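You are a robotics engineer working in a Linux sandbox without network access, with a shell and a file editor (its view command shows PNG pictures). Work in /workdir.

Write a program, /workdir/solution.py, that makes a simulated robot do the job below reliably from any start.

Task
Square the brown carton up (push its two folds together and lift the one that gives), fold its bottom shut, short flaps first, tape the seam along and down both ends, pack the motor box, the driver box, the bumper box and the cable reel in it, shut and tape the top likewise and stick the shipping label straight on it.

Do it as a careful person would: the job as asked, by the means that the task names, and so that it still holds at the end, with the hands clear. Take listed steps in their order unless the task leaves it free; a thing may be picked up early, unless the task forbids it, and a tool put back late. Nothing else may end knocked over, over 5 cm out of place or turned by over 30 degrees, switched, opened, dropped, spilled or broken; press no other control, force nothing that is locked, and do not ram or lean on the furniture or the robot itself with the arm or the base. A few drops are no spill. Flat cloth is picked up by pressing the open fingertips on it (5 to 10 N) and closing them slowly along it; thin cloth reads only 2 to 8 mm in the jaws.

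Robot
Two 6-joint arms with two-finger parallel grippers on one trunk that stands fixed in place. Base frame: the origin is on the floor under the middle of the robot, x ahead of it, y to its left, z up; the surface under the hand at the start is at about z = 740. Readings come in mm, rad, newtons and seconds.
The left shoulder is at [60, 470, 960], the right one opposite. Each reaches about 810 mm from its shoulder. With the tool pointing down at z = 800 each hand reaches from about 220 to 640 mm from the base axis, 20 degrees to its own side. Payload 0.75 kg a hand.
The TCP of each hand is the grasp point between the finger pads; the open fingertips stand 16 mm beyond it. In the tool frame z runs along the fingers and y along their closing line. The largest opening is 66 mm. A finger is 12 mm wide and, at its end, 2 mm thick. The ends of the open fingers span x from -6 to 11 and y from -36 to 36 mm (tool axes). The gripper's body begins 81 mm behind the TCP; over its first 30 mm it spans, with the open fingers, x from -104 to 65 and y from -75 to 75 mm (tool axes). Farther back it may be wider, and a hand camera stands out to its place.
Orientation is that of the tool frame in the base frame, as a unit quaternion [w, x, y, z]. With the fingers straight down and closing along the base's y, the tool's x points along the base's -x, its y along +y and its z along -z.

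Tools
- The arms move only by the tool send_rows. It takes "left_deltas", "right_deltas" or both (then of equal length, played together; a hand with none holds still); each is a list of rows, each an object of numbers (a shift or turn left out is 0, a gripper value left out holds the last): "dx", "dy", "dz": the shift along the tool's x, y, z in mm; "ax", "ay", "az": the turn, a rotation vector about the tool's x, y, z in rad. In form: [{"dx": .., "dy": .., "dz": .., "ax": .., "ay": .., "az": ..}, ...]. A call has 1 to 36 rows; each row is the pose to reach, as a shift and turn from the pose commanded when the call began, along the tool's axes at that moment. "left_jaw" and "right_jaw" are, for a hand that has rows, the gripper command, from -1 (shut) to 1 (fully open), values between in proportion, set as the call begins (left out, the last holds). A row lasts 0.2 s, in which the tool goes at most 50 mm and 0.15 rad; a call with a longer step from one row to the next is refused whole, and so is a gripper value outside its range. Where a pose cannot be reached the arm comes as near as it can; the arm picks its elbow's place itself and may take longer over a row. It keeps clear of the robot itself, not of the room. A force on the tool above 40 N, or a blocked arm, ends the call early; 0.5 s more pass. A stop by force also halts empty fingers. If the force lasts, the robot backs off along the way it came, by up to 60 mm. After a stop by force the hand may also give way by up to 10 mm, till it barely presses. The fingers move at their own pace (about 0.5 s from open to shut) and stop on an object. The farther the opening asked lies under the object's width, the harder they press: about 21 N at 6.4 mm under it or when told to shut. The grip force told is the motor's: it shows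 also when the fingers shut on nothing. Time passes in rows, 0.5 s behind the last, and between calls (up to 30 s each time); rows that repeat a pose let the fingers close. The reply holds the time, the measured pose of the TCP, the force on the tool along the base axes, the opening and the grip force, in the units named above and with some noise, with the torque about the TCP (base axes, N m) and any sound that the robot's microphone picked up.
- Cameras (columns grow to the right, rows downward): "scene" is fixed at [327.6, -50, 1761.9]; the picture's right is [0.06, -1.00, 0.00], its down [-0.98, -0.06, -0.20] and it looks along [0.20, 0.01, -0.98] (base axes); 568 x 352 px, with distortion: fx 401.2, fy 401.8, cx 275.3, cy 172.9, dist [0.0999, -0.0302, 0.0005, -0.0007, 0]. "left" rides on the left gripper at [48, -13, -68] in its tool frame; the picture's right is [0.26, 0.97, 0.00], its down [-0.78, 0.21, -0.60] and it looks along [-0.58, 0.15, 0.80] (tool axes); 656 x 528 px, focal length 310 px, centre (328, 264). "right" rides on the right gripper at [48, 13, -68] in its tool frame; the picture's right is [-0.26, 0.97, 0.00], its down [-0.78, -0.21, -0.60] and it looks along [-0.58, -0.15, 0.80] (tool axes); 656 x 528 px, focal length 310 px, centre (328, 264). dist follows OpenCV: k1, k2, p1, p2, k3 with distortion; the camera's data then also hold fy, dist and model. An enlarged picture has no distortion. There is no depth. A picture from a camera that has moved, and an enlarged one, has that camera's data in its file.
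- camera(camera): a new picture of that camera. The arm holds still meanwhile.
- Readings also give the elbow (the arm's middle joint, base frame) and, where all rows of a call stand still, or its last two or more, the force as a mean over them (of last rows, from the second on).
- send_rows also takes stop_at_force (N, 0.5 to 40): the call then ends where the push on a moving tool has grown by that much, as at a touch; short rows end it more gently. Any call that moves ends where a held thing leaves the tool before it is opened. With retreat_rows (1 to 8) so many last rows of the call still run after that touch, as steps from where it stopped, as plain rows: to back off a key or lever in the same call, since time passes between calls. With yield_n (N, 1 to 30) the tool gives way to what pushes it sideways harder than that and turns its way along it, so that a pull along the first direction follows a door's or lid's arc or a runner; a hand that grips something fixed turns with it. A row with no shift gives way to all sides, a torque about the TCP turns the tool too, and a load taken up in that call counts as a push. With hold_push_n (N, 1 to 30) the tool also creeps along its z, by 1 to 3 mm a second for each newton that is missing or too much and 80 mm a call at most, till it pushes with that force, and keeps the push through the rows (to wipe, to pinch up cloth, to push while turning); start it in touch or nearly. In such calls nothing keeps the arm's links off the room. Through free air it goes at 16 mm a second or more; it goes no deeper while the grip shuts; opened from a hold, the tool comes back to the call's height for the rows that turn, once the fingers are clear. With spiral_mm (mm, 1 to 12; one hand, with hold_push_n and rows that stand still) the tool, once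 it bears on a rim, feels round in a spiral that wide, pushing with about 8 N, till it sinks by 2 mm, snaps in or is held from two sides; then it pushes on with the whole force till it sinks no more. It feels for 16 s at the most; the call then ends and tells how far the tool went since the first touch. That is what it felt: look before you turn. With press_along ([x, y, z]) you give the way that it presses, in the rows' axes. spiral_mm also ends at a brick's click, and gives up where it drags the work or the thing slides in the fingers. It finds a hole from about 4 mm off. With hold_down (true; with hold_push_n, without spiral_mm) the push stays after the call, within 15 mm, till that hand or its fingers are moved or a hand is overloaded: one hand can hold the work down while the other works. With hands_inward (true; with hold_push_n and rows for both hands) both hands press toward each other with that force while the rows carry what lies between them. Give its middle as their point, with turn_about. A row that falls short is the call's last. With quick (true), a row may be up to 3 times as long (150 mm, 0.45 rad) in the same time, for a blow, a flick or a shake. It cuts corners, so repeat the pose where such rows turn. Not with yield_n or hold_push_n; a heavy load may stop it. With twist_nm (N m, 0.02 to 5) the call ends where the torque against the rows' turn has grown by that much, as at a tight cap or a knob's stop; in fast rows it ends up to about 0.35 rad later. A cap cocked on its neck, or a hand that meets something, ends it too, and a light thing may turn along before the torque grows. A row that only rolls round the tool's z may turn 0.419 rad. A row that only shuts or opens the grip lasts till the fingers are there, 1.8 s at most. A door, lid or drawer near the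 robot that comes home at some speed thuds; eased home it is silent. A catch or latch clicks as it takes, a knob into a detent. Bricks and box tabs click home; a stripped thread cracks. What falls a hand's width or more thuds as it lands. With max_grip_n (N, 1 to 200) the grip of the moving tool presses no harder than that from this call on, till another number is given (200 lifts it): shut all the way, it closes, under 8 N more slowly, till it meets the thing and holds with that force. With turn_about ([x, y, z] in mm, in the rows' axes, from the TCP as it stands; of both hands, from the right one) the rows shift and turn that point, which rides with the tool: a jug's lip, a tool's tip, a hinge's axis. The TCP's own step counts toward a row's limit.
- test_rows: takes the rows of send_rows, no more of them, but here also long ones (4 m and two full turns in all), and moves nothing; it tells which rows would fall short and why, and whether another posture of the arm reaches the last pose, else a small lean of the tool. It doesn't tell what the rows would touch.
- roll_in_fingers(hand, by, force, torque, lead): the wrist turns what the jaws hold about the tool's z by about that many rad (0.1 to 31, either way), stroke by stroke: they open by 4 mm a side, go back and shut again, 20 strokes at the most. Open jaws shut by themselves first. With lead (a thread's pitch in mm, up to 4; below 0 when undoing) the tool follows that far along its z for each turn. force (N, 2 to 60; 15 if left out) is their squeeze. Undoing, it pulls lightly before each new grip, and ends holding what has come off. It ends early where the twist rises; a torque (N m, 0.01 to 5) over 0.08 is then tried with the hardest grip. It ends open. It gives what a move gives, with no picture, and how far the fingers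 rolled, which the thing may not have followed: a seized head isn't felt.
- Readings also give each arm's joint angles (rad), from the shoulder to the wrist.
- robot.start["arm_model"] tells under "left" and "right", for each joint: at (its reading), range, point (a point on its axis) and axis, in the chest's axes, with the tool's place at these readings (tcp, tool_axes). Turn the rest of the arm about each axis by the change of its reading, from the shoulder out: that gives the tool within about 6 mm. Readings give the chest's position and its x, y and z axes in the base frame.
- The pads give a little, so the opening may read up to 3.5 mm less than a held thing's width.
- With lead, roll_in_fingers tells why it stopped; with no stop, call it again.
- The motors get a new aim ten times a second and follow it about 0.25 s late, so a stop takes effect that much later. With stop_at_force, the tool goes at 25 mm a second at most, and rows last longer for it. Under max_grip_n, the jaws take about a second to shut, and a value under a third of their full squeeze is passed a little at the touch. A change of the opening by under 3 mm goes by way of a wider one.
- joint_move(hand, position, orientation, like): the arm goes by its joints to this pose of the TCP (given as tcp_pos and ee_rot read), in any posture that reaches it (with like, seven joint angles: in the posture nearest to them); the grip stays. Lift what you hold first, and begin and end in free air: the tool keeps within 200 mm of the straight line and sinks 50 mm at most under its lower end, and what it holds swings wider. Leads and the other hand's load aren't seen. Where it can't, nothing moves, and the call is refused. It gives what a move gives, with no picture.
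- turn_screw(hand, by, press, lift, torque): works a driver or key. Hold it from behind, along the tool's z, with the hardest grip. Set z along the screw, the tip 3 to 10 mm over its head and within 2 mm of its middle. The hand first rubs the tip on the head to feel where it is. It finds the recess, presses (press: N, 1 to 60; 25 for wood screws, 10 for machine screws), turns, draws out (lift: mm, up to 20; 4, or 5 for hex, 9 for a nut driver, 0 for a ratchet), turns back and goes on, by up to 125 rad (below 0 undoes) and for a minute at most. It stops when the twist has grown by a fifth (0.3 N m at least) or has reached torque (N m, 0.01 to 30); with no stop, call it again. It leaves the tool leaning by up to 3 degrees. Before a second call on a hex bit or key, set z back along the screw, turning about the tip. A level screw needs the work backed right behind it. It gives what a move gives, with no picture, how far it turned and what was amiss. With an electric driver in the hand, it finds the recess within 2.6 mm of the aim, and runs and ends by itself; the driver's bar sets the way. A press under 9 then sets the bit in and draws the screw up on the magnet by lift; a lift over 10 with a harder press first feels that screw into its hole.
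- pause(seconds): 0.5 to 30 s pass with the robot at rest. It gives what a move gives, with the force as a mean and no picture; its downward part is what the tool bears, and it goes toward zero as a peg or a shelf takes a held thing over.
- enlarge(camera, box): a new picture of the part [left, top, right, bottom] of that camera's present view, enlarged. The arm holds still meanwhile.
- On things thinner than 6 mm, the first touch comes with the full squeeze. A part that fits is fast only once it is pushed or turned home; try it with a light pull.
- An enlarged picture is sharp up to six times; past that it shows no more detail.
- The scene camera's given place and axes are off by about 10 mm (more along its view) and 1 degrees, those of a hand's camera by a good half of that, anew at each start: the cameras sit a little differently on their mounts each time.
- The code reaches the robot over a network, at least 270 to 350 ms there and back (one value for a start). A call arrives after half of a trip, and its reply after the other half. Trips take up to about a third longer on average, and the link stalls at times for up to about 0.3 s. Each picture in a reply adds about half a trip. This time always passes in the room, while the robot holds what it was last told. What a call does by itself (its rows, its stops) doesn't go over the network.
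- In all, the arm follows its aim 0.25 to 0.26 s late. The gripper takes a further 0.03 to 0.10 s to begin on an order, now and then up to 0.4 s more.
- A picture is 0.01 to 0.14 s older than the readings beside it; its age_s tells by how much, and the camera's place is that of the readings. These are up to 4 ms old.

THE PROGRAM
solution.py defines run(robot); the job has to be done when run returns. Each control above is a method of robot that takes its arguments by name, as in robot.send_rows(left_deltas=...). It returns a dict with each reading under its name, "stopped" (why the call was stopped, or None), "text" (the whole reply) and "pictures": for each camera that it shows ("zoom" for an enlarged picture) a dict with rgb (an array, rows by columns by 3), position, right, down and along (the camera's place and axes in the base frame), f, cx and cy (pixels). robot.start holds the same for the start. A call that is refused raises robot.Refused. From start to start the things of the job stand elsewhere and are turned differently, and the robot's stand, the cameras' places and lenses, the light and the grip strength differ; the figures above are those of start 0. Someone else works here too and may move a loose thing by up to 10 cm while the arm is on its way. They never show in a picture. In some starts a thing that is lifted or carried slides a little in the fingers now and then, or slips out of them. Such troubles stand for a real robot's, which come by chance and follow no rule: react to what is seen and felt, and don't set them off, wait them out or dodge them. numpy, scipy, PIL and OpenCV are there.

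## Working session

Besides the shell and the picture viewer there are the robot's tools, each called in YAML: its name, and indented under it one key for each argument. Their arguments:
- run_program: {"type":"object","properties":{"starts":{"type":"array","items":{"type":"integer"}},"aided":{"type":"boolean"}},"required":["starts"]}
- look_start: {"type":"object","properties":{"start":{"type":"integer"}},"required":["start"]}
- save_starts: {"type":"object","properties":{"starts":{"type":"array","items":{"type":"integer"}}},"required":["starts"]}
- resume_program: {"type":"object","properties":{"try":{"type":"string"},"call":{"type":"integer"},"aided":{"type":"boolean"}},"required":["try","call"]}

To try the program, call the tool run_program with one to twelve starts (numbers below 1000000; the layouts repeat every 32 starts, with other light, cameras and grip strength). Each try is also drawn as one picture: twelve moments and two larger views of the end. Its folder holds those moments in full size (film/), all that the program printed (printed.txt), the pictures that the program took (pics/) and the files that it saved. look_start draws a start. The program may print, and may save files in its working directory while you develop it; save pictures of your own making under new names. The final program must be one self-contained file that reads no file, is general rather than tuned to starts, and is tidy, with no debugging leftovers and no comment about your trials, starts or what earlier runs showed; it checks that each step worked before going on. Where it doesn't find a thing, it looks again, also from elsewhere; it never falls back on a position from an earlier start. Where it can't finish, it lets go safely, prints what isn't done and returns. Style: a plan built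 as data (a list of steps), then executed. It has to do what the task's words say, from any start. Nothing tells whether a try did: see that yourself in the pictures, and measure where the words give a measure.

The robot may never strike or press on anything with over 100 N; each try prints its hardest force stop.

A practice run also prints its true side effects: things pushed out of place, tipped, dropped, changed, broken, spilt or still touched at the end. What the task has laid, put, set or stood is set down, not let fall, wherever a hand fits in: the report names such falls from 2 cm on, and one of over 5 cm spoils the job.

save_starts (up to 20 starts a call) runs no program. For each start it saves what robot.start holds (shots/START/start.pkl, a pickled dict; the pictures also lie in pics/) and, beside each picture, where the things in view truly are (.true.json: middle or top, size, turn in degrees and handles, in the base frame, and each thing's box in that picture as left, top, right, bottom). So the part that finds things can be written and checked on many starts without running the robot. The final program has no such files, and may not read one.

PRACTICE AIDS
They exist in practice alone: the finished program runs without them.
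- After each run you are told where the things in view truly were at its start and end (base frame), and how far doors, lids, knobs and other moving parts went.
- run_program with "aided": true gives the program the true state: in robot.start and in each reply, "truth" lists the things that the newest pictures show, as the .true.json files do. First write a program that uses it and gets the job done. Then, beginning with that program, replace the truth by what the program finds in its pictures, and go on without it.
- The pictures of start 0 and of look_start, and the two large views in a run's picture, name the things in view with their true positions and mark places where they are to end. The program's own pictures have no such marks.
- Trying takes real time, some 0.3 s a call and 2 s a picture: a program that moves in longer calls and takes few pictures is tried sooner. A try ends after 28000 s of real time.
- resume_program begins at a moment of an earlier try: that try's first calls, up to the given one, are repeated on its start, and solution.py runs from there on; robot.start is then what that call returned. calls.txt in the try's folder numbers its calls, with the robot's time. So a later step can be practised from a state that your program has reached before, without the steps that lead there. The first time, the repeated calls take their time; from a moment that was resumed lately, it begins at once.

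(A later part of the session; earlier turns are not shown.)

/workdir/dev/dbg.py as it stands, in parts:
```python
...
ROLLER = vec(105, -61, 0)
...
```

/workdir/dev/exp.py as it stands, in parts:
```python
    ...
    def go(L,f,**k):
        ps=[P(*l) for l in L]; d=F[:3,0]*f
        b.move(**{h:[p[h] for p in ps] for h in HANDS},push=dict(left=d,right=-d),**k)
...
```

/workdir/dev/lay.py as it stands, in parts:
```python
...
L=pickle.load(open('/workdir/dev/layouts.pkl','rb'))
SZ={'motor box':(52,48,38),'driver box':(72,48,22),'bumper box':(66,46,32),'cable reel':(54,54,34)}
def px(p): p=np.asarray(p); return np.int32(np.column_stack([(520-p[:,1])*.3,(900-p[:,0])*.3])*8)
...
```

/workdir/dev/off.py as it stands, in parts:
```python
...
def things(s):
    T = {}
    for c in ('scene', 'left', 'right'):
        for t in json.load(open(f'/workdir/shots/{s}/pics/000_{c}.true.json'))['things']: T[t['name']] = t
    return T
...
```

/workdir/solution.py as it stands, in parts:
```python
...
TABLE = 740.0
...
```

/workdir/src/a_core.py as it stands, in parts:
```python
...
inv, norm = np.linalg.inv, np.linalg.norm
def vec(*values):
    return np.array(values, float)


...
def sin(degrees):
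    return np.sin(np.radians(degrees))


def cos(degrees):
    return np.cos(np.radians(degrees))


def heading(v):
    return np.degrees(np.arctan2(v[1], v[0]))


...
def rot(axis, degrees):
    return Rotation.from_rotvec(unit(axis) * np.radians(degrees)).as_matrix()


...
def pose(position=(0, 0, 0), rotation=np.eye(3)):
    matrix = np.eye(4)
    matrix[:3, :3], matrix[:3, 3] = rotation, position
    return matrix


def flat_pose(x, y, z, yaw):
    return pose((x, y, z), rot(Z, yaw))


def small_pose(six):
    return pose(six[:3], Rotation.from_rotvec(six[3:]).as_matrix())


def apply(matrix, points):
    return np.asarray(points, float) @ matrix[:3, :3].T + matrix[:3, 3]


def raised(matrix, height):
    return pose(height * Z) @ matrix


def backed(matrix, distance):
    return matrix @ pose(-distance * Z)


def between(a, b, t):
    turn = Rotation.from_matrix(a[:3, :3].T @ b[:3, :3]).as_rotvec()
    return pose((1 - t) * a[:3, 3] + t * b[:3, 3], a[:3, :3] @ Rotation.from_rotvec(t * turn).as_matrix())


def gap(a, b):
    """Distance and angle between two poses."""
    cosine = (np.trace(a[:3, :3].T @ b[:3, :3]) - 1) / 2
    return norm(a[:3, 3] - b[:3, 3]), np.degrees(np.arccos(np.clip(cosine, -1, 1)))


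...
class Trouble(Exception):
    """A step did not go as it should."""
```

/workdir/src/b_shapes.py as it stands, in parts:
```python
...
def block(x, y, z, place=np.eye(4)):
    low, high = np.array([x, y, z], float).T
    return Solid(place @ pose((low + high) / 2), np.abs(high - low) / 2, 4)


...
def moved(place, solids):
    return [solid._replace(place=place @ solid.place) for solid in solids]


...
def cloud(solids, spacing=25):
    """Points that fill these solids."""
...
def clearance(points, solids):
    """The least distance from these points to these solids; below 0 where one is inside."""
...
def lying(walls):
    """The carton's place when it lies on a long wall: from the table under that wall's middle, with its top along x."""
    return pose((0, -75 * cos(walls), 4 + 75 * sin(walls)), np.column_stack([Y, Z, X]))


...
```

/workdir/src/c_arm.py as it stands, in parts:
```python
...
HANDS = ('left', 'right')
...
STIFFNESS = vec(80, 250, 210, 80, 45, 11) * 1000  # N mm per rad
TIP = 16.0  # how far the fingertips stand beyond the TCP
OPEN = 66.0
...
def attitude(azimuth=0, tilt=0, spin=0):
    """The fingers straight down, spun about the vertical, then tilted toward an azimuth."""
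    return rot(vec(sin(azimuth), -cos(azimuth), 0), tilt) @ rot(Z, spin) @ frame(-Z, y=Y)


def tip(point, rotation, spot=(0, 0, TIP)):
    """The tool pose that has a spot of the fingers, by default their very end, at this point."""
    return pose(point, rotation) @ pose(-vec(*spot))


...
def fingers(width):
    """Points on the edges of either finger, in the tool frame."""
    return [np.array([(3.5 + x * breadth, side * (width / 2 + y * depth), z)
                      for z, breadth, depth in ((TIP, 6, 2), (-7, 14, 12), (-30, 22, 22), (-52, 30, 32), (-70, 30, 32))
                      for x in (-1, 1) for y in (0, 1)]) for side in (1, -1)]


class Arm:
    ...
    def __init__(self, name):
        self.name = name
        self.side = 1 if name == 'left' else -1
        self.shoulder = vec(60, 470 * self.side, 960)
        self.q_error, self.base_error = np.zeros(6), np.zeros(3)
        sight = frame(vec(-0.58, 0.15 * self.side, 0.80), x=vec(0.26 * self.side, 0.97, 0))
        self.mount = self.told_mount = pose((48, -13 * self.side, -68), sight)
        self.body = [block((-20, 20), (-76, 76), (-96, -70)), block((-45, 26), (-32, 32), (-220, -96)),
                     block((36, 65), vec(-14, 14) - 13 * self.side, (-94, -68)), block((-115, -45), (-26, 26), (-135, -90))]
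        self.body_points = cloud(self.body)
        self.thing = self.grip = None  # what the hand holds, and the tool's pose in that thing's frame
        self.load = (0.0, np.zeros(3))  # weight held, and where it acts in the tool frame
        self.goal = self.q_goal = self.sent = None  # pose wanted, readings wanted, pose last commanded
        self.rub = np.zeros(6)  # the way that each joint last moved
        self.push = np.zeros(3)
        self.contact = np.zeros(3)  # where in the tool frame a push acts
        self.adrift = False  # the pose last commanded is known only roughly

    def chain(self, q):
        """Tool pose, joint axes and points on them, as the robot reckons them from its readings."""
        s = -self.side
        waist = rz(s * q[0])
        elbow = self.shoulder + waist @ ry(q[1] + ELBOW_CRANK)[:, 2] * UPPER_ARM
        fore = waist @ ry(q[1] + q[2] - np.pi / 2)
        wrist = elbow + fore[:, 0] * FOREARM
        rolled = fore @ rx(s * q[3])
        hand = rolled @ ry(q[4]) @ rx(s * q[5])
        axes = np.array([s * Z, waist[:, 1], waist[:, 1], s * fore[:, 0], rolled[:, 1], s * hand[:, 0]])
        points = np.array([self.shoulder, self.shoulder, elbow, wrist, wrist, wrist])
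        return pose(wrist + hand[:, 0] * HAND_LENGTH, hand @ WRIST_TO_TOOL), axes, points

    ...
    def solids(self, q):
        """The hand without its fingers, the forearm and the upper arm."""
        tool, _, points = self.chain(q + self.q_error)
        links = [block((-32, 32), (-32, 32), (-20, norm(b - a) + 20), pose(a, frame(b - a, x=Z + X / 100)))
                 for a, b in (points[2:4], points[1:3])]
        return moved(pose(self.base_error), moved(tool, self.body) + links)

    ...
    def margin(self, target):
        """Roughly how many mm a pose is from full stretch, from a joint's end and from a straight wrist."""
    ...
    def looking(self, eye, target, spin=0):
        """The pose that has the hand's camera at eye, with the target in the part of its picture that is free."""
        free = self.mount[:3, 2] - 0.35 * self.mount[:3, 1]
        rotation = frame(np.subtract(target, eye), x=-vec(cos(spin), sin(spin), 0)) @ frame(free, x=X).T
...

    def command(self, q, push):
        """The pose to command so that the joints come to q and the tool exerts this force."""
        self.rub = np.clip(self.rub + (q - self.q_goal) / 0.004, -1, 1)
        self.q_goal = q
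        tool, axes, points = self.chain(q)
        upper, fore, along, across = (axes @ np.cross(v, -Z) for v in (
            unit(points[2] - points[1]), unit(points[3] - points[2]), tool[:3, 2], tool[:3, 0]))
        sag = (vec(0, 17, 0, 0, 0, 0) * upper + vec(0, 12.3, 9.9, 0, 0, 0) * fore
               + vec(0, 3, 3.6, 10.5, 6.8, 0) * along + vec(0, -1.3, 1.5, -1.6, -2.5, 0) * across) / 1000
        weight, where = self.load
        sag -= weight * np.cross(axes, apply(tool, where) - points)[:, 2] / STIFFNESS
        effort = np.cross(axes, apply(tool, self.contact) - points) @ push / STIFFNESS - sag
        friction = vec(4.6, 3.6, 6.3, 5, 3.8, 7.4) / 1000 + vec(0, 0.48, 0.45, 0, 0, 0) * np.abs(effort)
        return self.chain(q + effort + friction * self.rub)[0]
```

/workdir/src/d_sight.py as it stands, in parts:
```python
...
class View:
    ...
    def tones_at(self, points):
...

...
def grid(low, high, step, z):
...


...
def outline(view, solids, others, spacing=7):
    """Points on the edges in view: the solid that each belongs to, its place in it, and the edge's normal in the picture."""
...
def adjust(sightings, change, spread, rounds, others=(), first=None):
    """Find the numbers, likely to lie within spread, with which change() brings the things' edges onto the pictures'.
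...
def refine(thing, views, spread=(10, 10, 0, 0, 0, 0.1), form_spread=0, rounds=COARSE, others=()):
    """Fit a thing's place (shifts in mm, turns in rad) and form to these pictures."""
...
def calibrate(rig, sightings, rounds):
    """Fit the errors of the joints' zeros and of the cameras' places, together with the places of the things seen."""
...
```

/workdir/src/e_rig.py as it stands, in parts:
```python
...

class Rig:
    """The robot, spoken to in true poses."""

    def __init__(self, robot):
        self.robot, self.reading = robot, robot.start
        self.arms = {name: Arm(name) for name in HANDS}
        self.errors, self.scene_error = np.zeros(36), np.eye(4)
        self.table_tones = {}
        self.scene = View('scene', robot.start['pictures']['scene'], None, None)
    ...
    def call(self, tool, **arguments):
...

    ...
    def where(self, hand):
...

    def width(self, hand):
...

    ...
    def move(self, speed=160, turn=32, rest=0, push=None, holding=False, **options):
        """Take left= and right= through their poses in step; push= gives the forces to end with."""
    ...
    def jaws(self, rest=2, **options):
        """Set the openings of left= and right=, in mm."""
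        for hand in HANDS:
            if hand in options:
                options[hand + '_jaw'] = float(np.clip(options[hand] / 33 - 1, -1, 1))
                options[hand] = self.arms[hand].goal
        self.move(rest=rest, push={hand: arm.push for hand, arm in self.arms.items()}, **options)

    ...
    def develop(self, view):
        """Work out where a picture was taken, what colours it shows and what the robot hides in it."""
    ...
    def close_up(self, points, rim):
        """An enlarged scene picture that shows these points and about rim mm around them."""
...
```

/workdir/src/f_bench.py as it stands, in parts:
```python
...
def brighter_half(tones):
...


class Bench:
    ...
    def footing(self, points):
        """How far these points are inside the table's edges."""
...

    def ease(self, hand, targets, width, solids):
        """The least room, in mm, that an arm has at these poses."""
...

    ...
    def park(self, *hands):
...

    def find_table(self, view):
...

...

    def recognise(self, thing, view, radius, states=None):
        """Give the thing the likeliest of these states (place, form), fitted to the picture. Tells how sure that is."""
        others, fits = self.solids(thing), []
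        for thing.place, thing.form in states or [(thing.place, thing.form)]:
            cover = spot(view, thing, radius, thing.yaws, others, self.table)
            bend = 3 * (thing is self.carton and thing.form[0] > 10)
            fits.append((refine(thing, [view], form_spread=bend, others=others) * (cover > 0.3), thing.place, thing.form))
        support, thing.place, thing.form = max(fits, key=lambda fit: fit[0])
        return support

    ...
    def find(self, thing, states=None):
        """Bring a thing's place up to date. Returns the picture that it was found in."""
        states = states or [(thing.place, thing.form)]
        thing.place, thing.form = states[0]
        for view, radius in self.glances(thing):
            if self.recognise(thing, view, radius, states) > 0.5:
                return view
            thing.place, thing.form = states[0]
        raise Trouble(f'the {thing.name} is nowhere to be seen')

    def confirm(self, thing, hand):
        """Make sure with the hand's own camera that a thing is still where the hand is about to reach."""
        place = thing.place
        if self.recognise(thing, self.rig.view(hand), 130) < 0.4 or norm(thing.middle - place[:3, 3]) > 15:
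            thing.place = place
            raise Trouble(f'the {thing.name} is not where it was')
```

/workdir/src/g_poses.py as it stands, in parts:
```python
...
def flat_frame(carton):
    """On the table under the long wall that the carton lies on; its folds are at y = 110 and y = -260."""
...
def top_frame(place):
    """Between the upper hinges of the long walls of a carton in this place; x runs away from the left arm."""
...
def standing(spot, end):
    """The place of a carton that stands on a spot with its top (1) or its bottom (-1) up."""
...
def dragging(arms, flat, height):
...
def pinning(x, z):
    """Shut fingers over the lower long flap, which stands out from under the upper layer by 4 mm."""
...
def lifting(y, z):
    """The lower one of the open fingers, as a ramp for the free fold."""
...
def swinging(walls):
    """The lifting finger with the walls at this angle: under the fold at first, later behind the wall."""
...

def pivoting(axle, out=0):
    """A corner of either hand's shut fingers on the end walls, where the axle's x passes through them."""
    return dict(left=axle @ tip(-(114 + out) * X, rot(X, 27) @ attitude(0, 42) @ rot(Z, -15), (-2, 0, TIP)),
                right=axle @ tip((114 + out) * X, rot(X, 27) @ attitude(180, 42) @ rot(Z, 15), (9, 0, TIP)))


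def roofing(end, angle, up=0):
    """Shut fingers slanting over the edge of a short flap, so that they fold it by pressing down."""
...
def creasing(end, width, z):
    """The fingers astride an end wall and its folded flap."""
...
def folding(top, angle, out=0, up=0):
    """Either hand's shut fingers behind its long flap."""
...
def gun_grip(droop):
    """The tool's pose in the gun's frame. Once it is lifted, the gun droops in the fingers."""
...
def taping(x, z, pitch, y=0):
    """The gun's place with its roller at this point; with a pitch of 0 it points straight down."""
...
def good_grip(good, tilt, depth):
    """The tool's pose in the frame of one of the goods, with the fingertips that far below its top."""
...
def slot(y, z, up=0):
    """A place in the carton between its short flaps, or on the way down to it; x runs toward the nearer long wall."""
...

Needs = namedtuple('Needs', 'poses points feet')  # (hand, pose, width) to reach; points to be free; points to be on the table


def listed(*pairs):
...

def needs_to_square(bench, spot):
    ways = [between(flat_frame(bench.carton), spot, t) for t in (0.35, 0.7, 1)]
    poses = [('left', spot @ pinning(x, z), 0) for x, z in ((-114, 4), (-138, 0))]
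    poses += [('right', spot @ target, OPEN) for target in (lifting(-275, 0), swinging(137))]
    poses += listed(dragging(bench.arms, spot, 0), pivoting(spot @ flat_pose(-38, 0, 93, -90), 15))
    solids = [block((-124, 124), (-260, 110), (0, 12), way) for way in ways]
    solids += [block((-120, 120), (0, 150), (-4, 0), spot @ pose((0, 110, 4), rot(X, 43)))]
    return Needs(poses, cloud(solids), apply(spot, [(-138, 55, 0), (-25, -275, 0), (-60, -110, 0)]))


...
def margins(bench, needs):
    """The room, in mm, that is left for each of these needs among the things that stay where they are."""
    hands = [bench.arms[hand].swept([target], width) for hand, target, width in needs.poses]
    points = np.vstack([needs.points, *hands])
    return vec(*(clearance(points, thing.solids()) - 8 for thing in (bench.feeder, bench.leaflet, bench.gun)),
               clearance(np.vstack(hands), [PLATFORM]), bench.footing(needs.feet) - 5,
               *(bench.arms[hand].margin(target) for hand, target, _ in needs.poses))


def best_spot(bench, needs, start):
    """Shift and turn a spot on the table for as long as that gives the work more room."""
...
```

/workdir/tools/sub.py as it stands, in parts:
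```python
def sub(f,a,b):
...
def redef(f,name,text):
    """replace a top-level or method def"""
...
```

```bash
cd /workdir; python3 - <<'E'
exec(open('tools/sub.py').read())
sub('a','''    """A step did not go as it should."""
''','''    """A step did not go as it should."""


def expect(condition, complaint):
    if not condition:
        raise Trouble(complaint)
''')
redef('g','pivoting','''
def pivoting(axle, out=0):
    """A corner of either hand's shut fingers on the end walls, where the axle's x passes through them."""
    return dict(left=axle @ tip(-(114 + out) * X, rot(X, 27) @ attitude(0, 42) @ rot(Z, -13), (-2, 0, TIP)),
                right=axle @ tip((114 + out) * X, rot(X, 20) @ attitude(180, 42) @ rot(Z, -13), (9, 0, TIP)))
''')
redef('g','needs_to_square','''
def needs_to_drag(bench, halfway):
    ends = flat_frame(bench.carton), bench.spots['square']
    ways = [between(halfway, end, t) for end in ends for t in (0.4, 0.8)] + [halfway]
    return Needs(listed(*(dragging(bench.arms, way, 0) for way in (*ends, halfway))),
                 np.vstack([apply(way, FLAT_POINTS) for way in ways]), apply(halfway, [(-60, 70, 0), (0, -190, 0)]))


def needs_to_square(bench, spot):
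    poses = [('left', spot @ pinning(x, z), 0) for x, z in ((-114, 4), (-138, 0))]
    poses += [('right', spot @ target, OPEN) for target in (lifting(-275, 0), swinging(137))]
    poses += listed(dragging(bench.arms, spot, 0), pivoting(spot @ flat_pose(-38, 0, 93, -90), 15))
    leaning = block((-120, 120), (0, 150), (-4, 0), pose((0, 110, 4), rot(X, 43)))
    return Needs(poses, apply(spot, np.vstack([FLAT_POINTS, cloud([leaning])])),
                 apply(spot, [(-138, 55, 0), (-25, -275, 0), (-60, -110, 0)]))
''')
sub('g','''points to be on the table
''','''points to be on the table
FLAT_POINTS = cloud([block((-124, 124), (-260, 110), (0, 12))])
''')
sub('g','*(bench.arms[hand].margin(target) for','*(bench.arms[hand].margin(target) + 8 for')
redef('f','recognise','''
    def recognise(self, thing, view, radius, yaws, states):
        """Give the thing the likeliest of these states (place, form), fitted to the picture. Tells how sure that is."""
        others, fits = self.solids(thing), []
        for thing.place, thing.form in states:
            cover = spot(view, thing, radius, yaws, others, self.table)
            bend = 3 * (thing is self.carton and thing.form[0] > 10)
            fits.append((refine(thing, [view], form_spread=bend, others=others) * (cover > 0.3), thing.place, thing.form))
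        support, thing.place, thing.form = max(fits, key=lambda fit: fit[0])
        return support
''')
sub('f','self.recognise(thing, view, radius, states)','self.recognise(thing, view, radius, thing.yaws, states)')
redef('f','confirm','''
    def confirm(self, thing, hand):
        """Make sure with the hand's own camera that a thing is still where the hand is about to reach."""
        support = self.recognise(thing, self.rig.view(hand), 12, [0], [(thing.place, thing.form)])
        expect(support > 0.4, f'the {thing.name} is not where it was')

    def check_hold(self, hand):
        """Make sure that the hand still has its thing, and see how that sits in the fingers."""
        arm, view, tool = self.arms[hand], self.rig.view(hand), self.rig.where(hand)
        expect(self.rig.width(hand) > 12, f'the {arm.thing.name} has slipped out of the fingers')

        def change(numbers):
            arm.thing.place = tool @ small_pose(numbers) @ inv(arm.grip)

        if adjust([(view, arm.thing)], change, (5, 1, 5, 0.02, 0.2, 0.02), ((60, True), (30, True), *COARSE))[0] > 0.4:
            arm.grip = inv(arm.thing.place) @ tool
''')
E
cat > src/h_steps.py <<'E'

# ---------------------------------------------------------------- steps: getting ready

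OUTLOOKS = [dict(left=((320, 100, 1060), 90), right=((310, -400, 950), 60)),  # the hands' cameras: places and spins
            dict(left=((440, 150, 980), 30), right=((300, -270, 1020), 45)),
            dict(left=((300, 30, 1090), -60), right=((440, -420, 1020), -30)),
            dict(left=((520, 180, 980), -120), right=((400, -390, 1020), -135)),
            dict(left=((310, 200, 990), -75), right=((320, -80, 960), -15))]


def take_stock(bench, whole):
    """Find roughly where everything is."""
    motor, reel = bench.goods['motor box'], bench.goods['cable reel']
    bench.things, bench.leaflet.form = [], vec(120)
    for thing in (bench.carton, bench.leaflet, bench.feeder, bench.gun, *bench.goods.values()):
        spot(whole, thing, 700, thing.yaws, bench.solids(), bench.table)
        if thing is bench.leaflet:
            thing.form = vec(270)
            refine(thing, [whole])
        if thing is reel:  # only their edges tell these two white things apart
            both = bench.rig.close_up(np.array([motor.middle, reel.middle]), 80)
            bench.recognise(motor, both, 15, motor.yaws, [(motor.place, motor.form), (raised(reel.place, 2), motor.form)])
            spot(whole, reel, 700, reel.yaws, bench.solids(), bench.table)
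        bench.things.append(thing)


def survey(bench):
    """Find everything, and from many views of it the errors of the arms and the cameras."""
    rig, left, right = bench.rig, bench.arms['left'], bench.arms['right']
    bench.park()
    whole = rig.view('scene')
    bare = bench.find_table(whole)
    take_stock(bench, whole)
    outlooks = [{hand: bench.arms[hand].looking(eye, (440, -190, TABLE), spin) for hand, (eye, spin) in outlook.items()}
                for outlook in OUTLOOKS]
    outlooks.append(dict(left=left.looking(bench.feeder.middle + (-200, 60, 180), bench.feeder.middle - 60 * X),
                         right=right.looking(bench.gun.middle + (-90, -20, 230), bench.gun.middle)))
    views = []
    for outlook in outlooks:
        bench.go(**outlook, rest=1)
        views += [rig.view(hand) for hand in HANDS]
    for hand in HANDS:
        rig.table_tones[hand] = brighter_half(np.vstack([view.tones_at(bare[::4]) for view in views if view.camera == hand]))
    views = [bench.find(bench.carton), *map(rig.develop, views)]
    calibrate(rig, [(view, bench.carton) for view in views[:-2]], ((70, True), (35, True), (12, True), (5, False), (3, False)))
    views += [bench.find(thing) for thing in bench.things[2:]]
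    refine(bench.leaflet, [rig.develop(whole)])
    sightings = [(view, thing) for view in map(rig.develop, views) for thing in bench.things
                 if len(outline(view, thing.solids(), [])[0]) > 10]
    support = calibrate(rig, sightings, ((8, False), (5, False), (3, False)))
    expect(np.median(support) > 0.7, 'the pictures do not agree with one another')
    bench.spots = {work: best_spot(bench, *WORK[work]) for work in WORK}


def turns(good):
    """The turns about the vertical after which one of the goods looks the same to the fingers."""
    step = 20 if good.shape is reel_shape else 90 if good.form[0] < OPEN - 10 else 180
    return [flat_pose(0, 0, 0, turn) for turn in range(0, 360, step)]


def best_grip(bench, hand, good, tilts, depth):
    """The grip on one of the goods that leaves the hand most room, and that room."""
    options = [(turn @ good_grip(good, tilt, depth), 15 - abs(tilt) / 10) for turn in turns(good) for tilt in tilts]
    rooms = [min(enough, bench.ease(hand, [raised(good.place @ grip, up) for up in (0, 60)], OPEN, bench.solids(good)))
             for grip, enough in options]
    return options[np.argmax(rooms)][0], max(rooms)


def pick(bench, hand, good, grip):
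    rig, arm = bench.rig, bench.arms[hand]
    bench.go(**{hand: raised(good.place @ grip, 60), hand + '_jaw': 1}, rest=1)
    bench.confirm(good, hand)
    rig.move(**{hand: [raised(good.place @ grip, 35), good.place @ grip]}, speed=60)
    rig.jaws(**{hand: 0}, rest=3)
    expect(40 < rig.width(hand) < 58, f'the fingers have missed the {good.name}')
    arm.hold(good, grip, 0.8)
    rig.move(**{hand: raised(arm.goal, 30)}, speed=80)


def put(bench, hand, places):
    """Lower what the hand holds through these places, let go of it and rise again."""
    rig, arm = bench.rig, bench.arms[hand]
    good, way = arm.thing, [place @ arm.grip for place in places]
    expect(rig.width(hand) > 40, f'the {good.name} has slipped out of the fingers')
    rig.move(**{hand: way}, speed=70, turn=20, rest=1)
    good.place = places[-1]
    arm.hold(None)
    rig.jaws(**{hand: rig.width(hand) + 14})
    rig.move(**{hand: way[-2::-1]}, speed=110)


def set_aside(bench, good, kept_free):
    """Move one of the goods toward the left arm: out of the way, or with the right hand at least into its reach."""
    others, shoulder = bench.solids(good), bench.arms['left'].shoulder
    points = [point for point in grid((300, -100), (560, 480), 20, good.middle[2]).reshape(-1, 3)
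              if bench.footing(point) > 50 and clearance(point[None], others) > 60]
    for hand in HANDS:
        grip, room = best_grip(bench, hand, good, (0, 15, -15, 28, -28, -40), min(good.form[2] - 8, 22))
        for point in sorted(points, key=lambda point: norm(point - shoulder)) if room > 0 else []:
            for turn in (0, 180, 45, -45, 135, -135, 90, -90):
                place = flat_pose(*point, heading(point - shoulder) + turn)
                if ((hand == 'right' or clearance(kept_free, moved(place, good.shape(*good.form))) > 25)
                        and bench.ease(hand, [raised(place @ grip, up) for up in (0, 50)], OPEN, others) > 5):
                    pick(bench, hand, good, grip)
                    bench.go(**{hand: raised(place @ grip, 50)})
                    put(bench, hand, [raised(place, 50), place])
                    return True
    return False


def clear_the_way(bench):
    """Move those of the goods aside that lie where the carton or the hands are going to be."""
    halfway = best_halfway(bench)
    needs = [needs_to_drag(bench, halfway)] + [WORK[work][0](bench, spot) for work, spot in bench.spots.items()]
    kept_free = np.vstack([points for need in needs for points in (need.points, hand_points(bench, need))])
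    kept_free = kept_free[kept_free[:, 2] < TABLE + 70]
    for _ in range(3 * len(bench.goods)):
        in_the_way = [good for good in bench.goods.values() if clearance(kept_free, good.solids()) < 15
                      or best_grip(bench, 'left', good, [PACKING_TILT], PACKING_DEPTH)[1] < 3]
        for good in sorted(in_the_way, key=lambda good: norm(good.middle - bench.arms['left'].shoulder)):
            bench.find(good)
            if set_aside(bench, good, kept_free):
                bench.park()
                bench.find(good)
                break
        else:
            break
    expect(all(clearance(kept_free, good.solids()) > 0 for good in bench.goods.values()), 'goods are left in the way')


# ---------------------------------------------------------------- steps: the carton

def best_halfway(bench):
    middle = between(flat_frame(bench.carton) @ pose(-75 * Y), bench.spots['square'] @ pose(-75 * Y), 0.5) @ pose(75 * Y)
    return best_spot(bench, needs_to_drag, (*middle[:2, 3], heading(middle[:, 0])))


def both(pairs):
    """From a list of poses for both hands to a list for each."""
    return {hand: [pair[hand] for pair in pairs] for hand in HANDS}


def drag_flat(bench):
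    """Draw the flat carton, under a fingertip of either hand, to where both can work on it."""
    rig, carton, spot = bench.rig, bench.carton, bench.spots['square']
    bench.find(carton)
    start, halfway, press = flat_frame(carton), best_halfway(bench), dict(left=-3 * Z, right=-3 * Z)
    way = [between(a, b, t) for a, b in ((start, halfway), (halfway, spot)) for t in np.linspace(0.2, 1, 5)]
    bench.go(**dragging(bench.arms, start, 30), left_jaw=-1, right_jaw=-1)
    rig.move(**dragging(bench.arms, start, 4), speed=60)
    rig.move(**dragging(bench.arms, start, 0), speed=8, push=press)
    rig.move(**both([dragging(bench.arms, flat, 0) for flat in way]), speed=50, push=press, rest=1)
    rig.move(**dragging(bench.arms, spot, 40), speed=60)
    carton.place = spot @ lying(carton.form[0])
    bench.find(carton)
    expect(np.all(np.less(gap(flat_frame(carton), spot), (10, 4))), 'the flat carton has not come along')


def find_lying(bench, angles):
    """Find the carton on its side, and how far its walls stand."""
    flat = flat_frame(bench.carton)
    bench.find(bench.carton, [(flat @ lying(walls), vec(walls, *[0] * 8)) for walls in angles])
    return flat_frame(bench.carton), bench.carton.form[0]


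def square_up(bench):
    """One hand holds the lower layer while the other pushes the free fold toward it, lifts it and creases the walls."""
    rig = bench.rig
    flat, walls = find_lying(bench, (2, 30, 55, 80))

    def height(hand, target):
        return rig.where(hand)[2, 3] - (flat @ target)[2, 3]

    bench.go(left=flat @ pinning(-135, 40), right=flat @ lifting(-273, 40), left_jaw=-1, right_jaw=1)
    rig.move(left=flat @ pinning(-135, 10), right=flat @ lifting(-273, 10), speed=70)
    rig.move(left=flat @ pinning(-135, 0), right=flat @ lifting(-273, 2), speed=20, push=dict(left=-4 * Z, right=-2 * Z))
    pin, lift = raised(flat, height('left', pinning(0, 0))), raised(flat, height('right', lifting(0, 0)))
    rig.move(left=pin @ pinning(-135, 6), right=lift @ lifting(-273, 1), speed=25)
    rig.move(left=pin @ pinning(-116, 6), speed=20)
    rig.move(left=pin @ pinning(-116, 4), speed=4, push=dict(left=-6 * Z))
    expect(2 < height('left', pinning(0, 0)) - (pin - flat)[2, 3] < 6.3, 'the fingers have missed the lower flap')
    inward = flat[:3, 1]
    rig.move(left=pin @ pinning(-116, 4), right=lift @ swinging(2), speed=20, push=dict(left=-14 * Z, right=3 * inward))
    rig.move(right=[lift @ swinging(angle) for angle in range(6, 91, 7)], speed=60, push=dict(right=3 * inward))
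    rig.move(right=[lift @ swinging(angle) for angle in (99, 108, 116)], speed=60, push=dict(right=2 * inward - 3 * Z))
    rig.move(left=[pin @ pinning(-122, 9), pin @ pinning(-145, 40)], speed=40)
    rig.move(right=[lift @ swinging(angle) for angle in (123, 130, 137)], speed=50, push=dict(right=-4 * Z))
    rig.call('pause', seconds=10)
    rig.move(right=[lift @ swinging(angle) for angle in range(130, 94, -7)] + [raised(lift @ swinging(80), 30)], speed=70)
    expect(abs(find_lying(bench, (90, 70, 45, 2))[1] - 90) < 8, 'the carton does not stay square')


def rolled(place, angle):
    """The carton on the table after a roll about its length, from standing with its top up."""
    spot = flat_pose(*place[:2, 3], TABLE, heading(place[:, 0]))
    return spot @ pose((0, 0, {0: 50, 90: 79, 180: 124}[abs(angle)]), rot(X, angle))


def stand(bench, end, work):
    """Stand the carton on the spot for some work, with its top (1) or its bottom (-1) up.

    It is held between two fingertips, near the end that is to be up, so that it turns by its own weight when lifted.
    """
    rig, carton, spot = bench.rig, bench.carton, bench.spots[work]
    rolls = (90, -90, 180, 0) if carton.form[1] > 45 else (90, 180)
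    bench.find(carton, sorted(((rolled(carton.place, roll), carton.form) for roll in rolls),
                              key=lambda state: gap(state[0], carton.place)[1]))
    level = top_frame(carton.place)[:3, :3]
    if carton.place[2, 2] * end > 0.5:
        way = [pose((*carton.middle[:2], TABLE + 86), level), raised(spot, 86)]
        if np.all(np.less(gap(*way), (15, 5))):
            return
    else:
        side = np.sign(carton.place[:3, 1] @ (Z - level[:, 1]))
        first = pose(apply(carton.place, (0, 14 * side, 38 * end)), level)
        onward = np.sign(np.cross(end * carton.place[:3, 2], side * carton.place[:3, 1]) @ -level[:, 0])
        height = 88 if end > 0 else 162
        radius, last = np.hypot(height, 93), np.degrees(np.arctan2(93, height))
        arc = [spot @ pose((0, onward * (radius * sin(a) - 79), radius * cos(a))) for a in np.linspace(6, last, 6)]
        way = [first, pose((*first[:2, 3], TABLE + radius + 8), level), raised(arc[0], 9), *arc]
    bench.go(**pivoting(raised(way[0], 20), 22), left_jaw=-1, right_jaw=-1)
    rig.move(**both([pivoting(way[0], 12), pivoting(way[0], 1)]), speed=40)
    for a, b in zip(way[:1] + way, way):
        axles = [between(a, b, t) for t in np.linspace(0, 1, 2 + int(gap(a, b)[1] / 15))[1:]]
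        for axle in axles:
            rig.move(**pivoting(axle), speed=60, turn=20, rest=3 * (a is b), push=dict(left=8 * axle[:3, 0], right=-8 * axle[:3, 0]))
    rig.move(**pivoting(way[-1], 1), speed=2, rest=1)
    rig.move(**pivoting(raised(way[-1], 10), 25), speed=50)
    carton.place = standing(spot, end) @ flat_pose(0, 0, 0, 180 * (carton.place[:3, 0] @ level[:, 0] > 0))
    bench.find(carton, [(carton.place, carton.form)] + [(rolled(carton.place, roll), carton.form) for roll in rolls])
    expect(carton.place[2, 2] * end > 0.5, 'the carton has not turned over')
    expect(np.all(np.less(gap(top_frame(carton.place), top_frame(standing(spot, end))), (15, 5))), 'the carton is off its spot')


def flaps(end, long):
    """Where the angles of the two long or short flaps at one end are in the carton's form."""
    return [3 + 2 * end + long, 5 + 2 * end + long]


def fold_short_flaps(bench, end):
    """Fold each one in, then crease it against its wall so that it stays down."""
    rig, carton = bench.rig, bench.carton
    stand(bench, end, 'shut')
    for side in (1, -1):
        top = top_frame(carton.place)
        flap = flaps(end, False)[int(side * carton.place[:3, 0] @ top[:3, 0] < 0)]
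        bench.go(right=top @ roofing(side, 0, 40), left=top @ tip((-170, 150, 130), attitude(-10, 38)), right_jaw=-1)
        rig.move(right=top @ roofing(side, 0, 6), speed=60)
        rig.move(right=top @ roofing(side, 3), speed=10, push=dict(right=-7 * Z))
        rig.move(right=[top @ roofing(side, angle) for angle in range(18, 139, 15)], speed=55, push=dict(right=-6 * Z), rest=5)
        rig.move(right=[top @ roofing(side, angle) for angle in (120, 100)] + [top @ creasing(side, 100, 45)], speed=90)
        rig.move(right=top @ creasing(side, 60, 45), right_jaw=1, rest=2)
        rig.move(right=top @ creasing(side, 60, -33), speed=45, push=dict(right=-4 * Z))
        rig.move(right=top @ creasing(side, 24, -33), right_jaw=jaw(24), speed=40, rest=6, push=dict(right=-3 * Z))
        rig.call('pause', seconds=8)
        rig.move(right=top @ creasing(side, 45, -25), right_jaw=jaw(50), speed=40)
        rig.move(right=top @ creasing(side, 50, 60), speed=70)
        carton.form[flap] = 88
        bench.find(carton)


def fold_long_flaps(bench, end):
    """Both hands fold theirs at once, so that the carton is not pushed away."""
    rig, carton = bench.rig, bench.carton
    top = top_frame(carton.place)
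    bench.go(**folding(top, 0, 25, 20), left_jaw=-1, right_jaw=-1)
    rig.move(**folding(top, 0, 10), speed=60)
    for first, last, force in ((0, 25, 4), (25, 55, 7), (55, 90, 7)):
        push = {hand: force * top[:3, :3] @ (0, -arm.side * cos(last), -sin(last)) for hand, arm in bench.arms.items()}
        rig.move(**both([folding(top, angle) for angle in np.linspace(first, last, 5)]), speed=45, push=push)
    rig.call('pause', seconds=5)
    misses = [rig.where(hand)[2, 3] - arm.goal[2, 3] for hand, arm in bench.arms.items()]
    rig.move(**both([folding(top, 70), folding(top, 50), folding(top, 50, 20, 40)]), speed=60)
    expect(max(misses) < 18, 'the long flaps do not go down')
    carton.form[flaps(end, True)] = 51
    bench.find(carton)


# ---------------------------------------------------------------- steps: taping

def take_gun(bench):
    rig, gun, arm = bench.rig, bench.gun, bench.arms['right']
    bench.find(gun)
    twists = [flat_pose(-76, -26, 0, turn) @ pose((76, 26, 0)) for turn in (0, 4, -4, 8, -8, 12, -12)]
    twist = max(twists, key=lambda twist: min(2, *(arm.margin(target) for target in ways_to(gun.place @ twist @ gun_grip(0)))))
    bench.go(right=ways_to(gun.place @ twist @ gun_grip(0))[0], right_jaw=1, rest=1)
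    bench.confirm(gun, 'right')
    bench.spots['gun'] = gun.place @ twist
    _, down, up = ways_to(gun.place @ twist @ gun_grip(0))
    rig.move(right=down, speed=60)
    rig.jaws(right=0, rest=4)
    expect(17 < rig.width('right') < 26, 'the fingers have missed the handle')
    arm.hold(gun, gun_grip(27), 3)
    rig.move(right=up, speed=45, rest=3)
    bench.check_hold('right')


def ways_to(grip):
    return backed(grip, 80), grip, raised(grip, 120)


# The roller's way (x, z, pitch), the push on it (x, z), the speed, and where the left hand holds meanwhile.
STROKES = [([(142, 0, 16), (136, -42, 20)], (0, 0), 60, SEAM_HOLD),
           ([(126, -42, 24)] * 4, (-6, 0), 15, SEAM_HOLD),
           ([(126, -6, 20)], (-6, 0), 20, SEAM_HOLD),
           ([(124, 24, 15), (90, 22, 12)], (0, 0), 30, SEAM_HOLD),
           ([(90, 14, 12)], (-1, -8), 20, SEAM_HOLD),
           ([(20, 14, -5)], (-1, -8), 40, SEAM_HOLD),
           ([(-40, 14, -14)], (1, -7), 40, FLAP_HOLD),
           ([(-100, 14, -25)], (1, -7), 40, FLAP_HOLD),
           ([(-108, 22, -35), (-134, 16, -48), (-134, -3, -62)], (0, 0), 30, FLAP_HOLD),
           ([(-126, -3, -62)] * 4, (7, 0), 15, FLAP_HOLD),
           ([(-126, -20, -62)], (7, 0), 15, FLAP_HOLD),
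           ([(-126, -42, -62)], (7, 0), 15, FLAP_HOLD),
           ([(-134, -48, -62)], (0, 0), 30, FLAP_HOLD),
           ([(-160, -48, -30), (-175, 0, -20), (-175, 50, -15)], (0, 0), 80, FLAP_HOLD)]


def tape(bench, end):
    """Roll tape up the far wall, along the seam and down the near wall, while the left hand holds the flaps shut."""
    rig, carton, arm = bench.rig, bench.carton, bench.arms['right']
    bench.find(carton)
    top, hold = top_frame(carton.place), SEAM_HOLD
    bench.go(left=raised(top @ hold, 70), right=top @ taping(150, 60, 15, -60) @ arm.grip, left_jaw=jaw(44))
    rig.move(left=raised(top @ hold, 26), speed=45)
    rig.move(left=top @ hold, speed=25, push=dict(left=-15 * Z))
    expect(rig.where('left')[2, 3] < (top @ hold)[2, 3] + 8, 'the flaps do not shut')
    carton.form[flaps(end, True) + flaps(end, False)] = 90
    bench.check_hold('right')
    arm.contact, trim = apply(inv(arm.grip), ROLLER), 0
    for way, (along, down), speed, next_hold in STROKES:
        if next_hold is not hold:
            rig.move(left=[raised(top @ hold, 25), raised(top @ next_hold, 25)], left_jaw=jaw(20), speed=80)
            rig.move(left=top @ next_hold, speed=30, push=dict(left=-12 * Z))
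            hold = next_hold
        rig.move(right=[top @ taping(*place, trim) @ arm.grip for place in way], left=top @ hold, speed=speed,
                 push=dict(right=top[:3, :3] @ (along, 0, down), left=top[:3, :3] @ (-along / 2, 0, -14)))
        trim -= 0.6 * apply(inv(top) @ rig.where('right'), arm.contact)[1]
    arm.contact = np.zeros(3)
    rig.move(left=raised(top @ hold, 50), speed=60)


def put_gun_back(bench):
    """Set its nose down first, then lower the handle till it lies flat."""
    rig, gun, arm, spot = bench.rig, bench.gun, bench.arms['right'], bench.spots['gun']
    nose, handle = vec(117, 0, -29), arm.grip[:3, 3] * (1, 1, 0)
    way = [spot @ pose(nose + rot(Y, droop) @ (handle - nose), gun_grip(0)[:3, :3]) for droop in (30, 20, 10, 0)]
    bench.go(right=raised(way[0], 40))
    rig.move(right=way[0], speed=60)
    arm.hold(gun, arm.grip, 1.5)
    rig.move(right=way[1:], speed=40, push=dict(right=-2 * Z))
    arm.hold(None)
    rig.move(right=way[-1], right_jaw=1, rest=3)
    rig.move(right=raised(backed(way[-1], 50), 40), speed=90)
    gun.place = spot


# ---------------------------------------------------------------- steps: packing

PACKING_TILT, PACKING_DEPTH = 25, 12


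def pack(bench, name, y, floor):
    """Set one of the goods into the carton, at y across it and that high above its bottom."""
    rig, good, arm = bench.rig, bench.goods[name], bench.arms['left']
    stand(bench, 1, 'pack')
    bench.find(good)
    grip, room = best_grip(bench, 'left', good, [PACKING_TILT], PACKING_DEPTH)
    if room < 0:
        set_aside(bench, good, cloud(bench.carton.solids()))
        raise Trouble(f'the {name} lay where the left hand could not take it')
    top, turn = top_frame(bench.carton.place), good_grip(good, PACKING_TILT, PACKING_DEPTH) @ inv(grip)
    places = [top @ slot(y, floor + good.form[2] / 2, up) @ turn for up in (185 - floor, 140 - floor, 95 - floor, 1 if floor else 12)]
    pick(bench, 'left', good, grip)
    bench.go(left=places[0] @ grip, rest=1)
    bench.check_hold('left')
    put(bench, 'left', places)
    bench.things.remove(good)
    rig.view('left')

E
cat > src/i_plan.py <<'E'

# ---------------------------------------------------------------- the plan

BOTTOM, TOP = -1, 1
PLAN = [('find everything', survey),
        ('clear the way', clear_the_way),
        ('draw the flat carton into reach', drag_flat),
        ('square the carton up', square_up),
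        ('stand it bottom up', stand, BOTTOM, 'shut'),
        ('fold the short bottom flaps', fold_short_flaps, BOTTOM),
        ('fold the long bottom flaps', fold_long_flaps, BOTTOM),
        ('take the tape gun', take_gun),
        ('tape the bottom', tape, BOTTOM),
        ('put the tape gun back', put_gun_back),
        ('turn the carton over', stand, TOP, 'pack'),
        ('pack the motor box', pack, 'motor box', 40, 0),
        ('pack the bumper box', pack, 'bumper box', -33, 0),
        ('pack the driver box', pack, 'driver box', -31, 32),
        ('pack the cable reel', pack, 'cable reel', 40, 38),
        ('fold the short top flaps', fold_short_flaps, TOP),
        ('fold the long top flaps', fold_long_flaps, TOP),
        ('take the tape gun again', take_gun),
        ('tape the top', tape, TOP),
        ('put the tape gun back again', put_gun_back)]

E
python3 - <<'E'
exec(open('tools/sub.py').read())
sub('c','''        self.thing = self.grip = None  # what the hand holds, and the tool's pose in that thing's frame
        self.load = (0.0, np.zeros(3))  # weight held, and where it acts in the tool frame
''','''        self.hold(None)
''')
sub('c','''    def chain(self, q):''','''    def hold(self, thing, grip=np.eye(4), weight=0):
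        """Note what the hand holds, the tool's pose in that thing's frame, and how many newtons of it the hand bears."""
        self.thing, self.grip, self.weight = thing, grip, weight

    def chain(self, q):''')
sub('c','''        weight, where = self.load
        sag -= weight * np.cross(axes, apply(tool, where) - points)[:, 2] / STIFFNESS''','''        sag -= self.weight * np.cross(axes, (tool @ inv(self.grip))[:3, 3] - points)[:, 2] / STIFFNESS''')
sub('e','class Rig:','''def jaw(width):
    return float(np.clip(2 * width / OPEN - 1, -1, 1))


class Rig:''')
sub('e',"float(np.clip(options[hand] / 33 - 1, -1, 1))","jaw(options[hand])")
E
```

```text
(no output)
```

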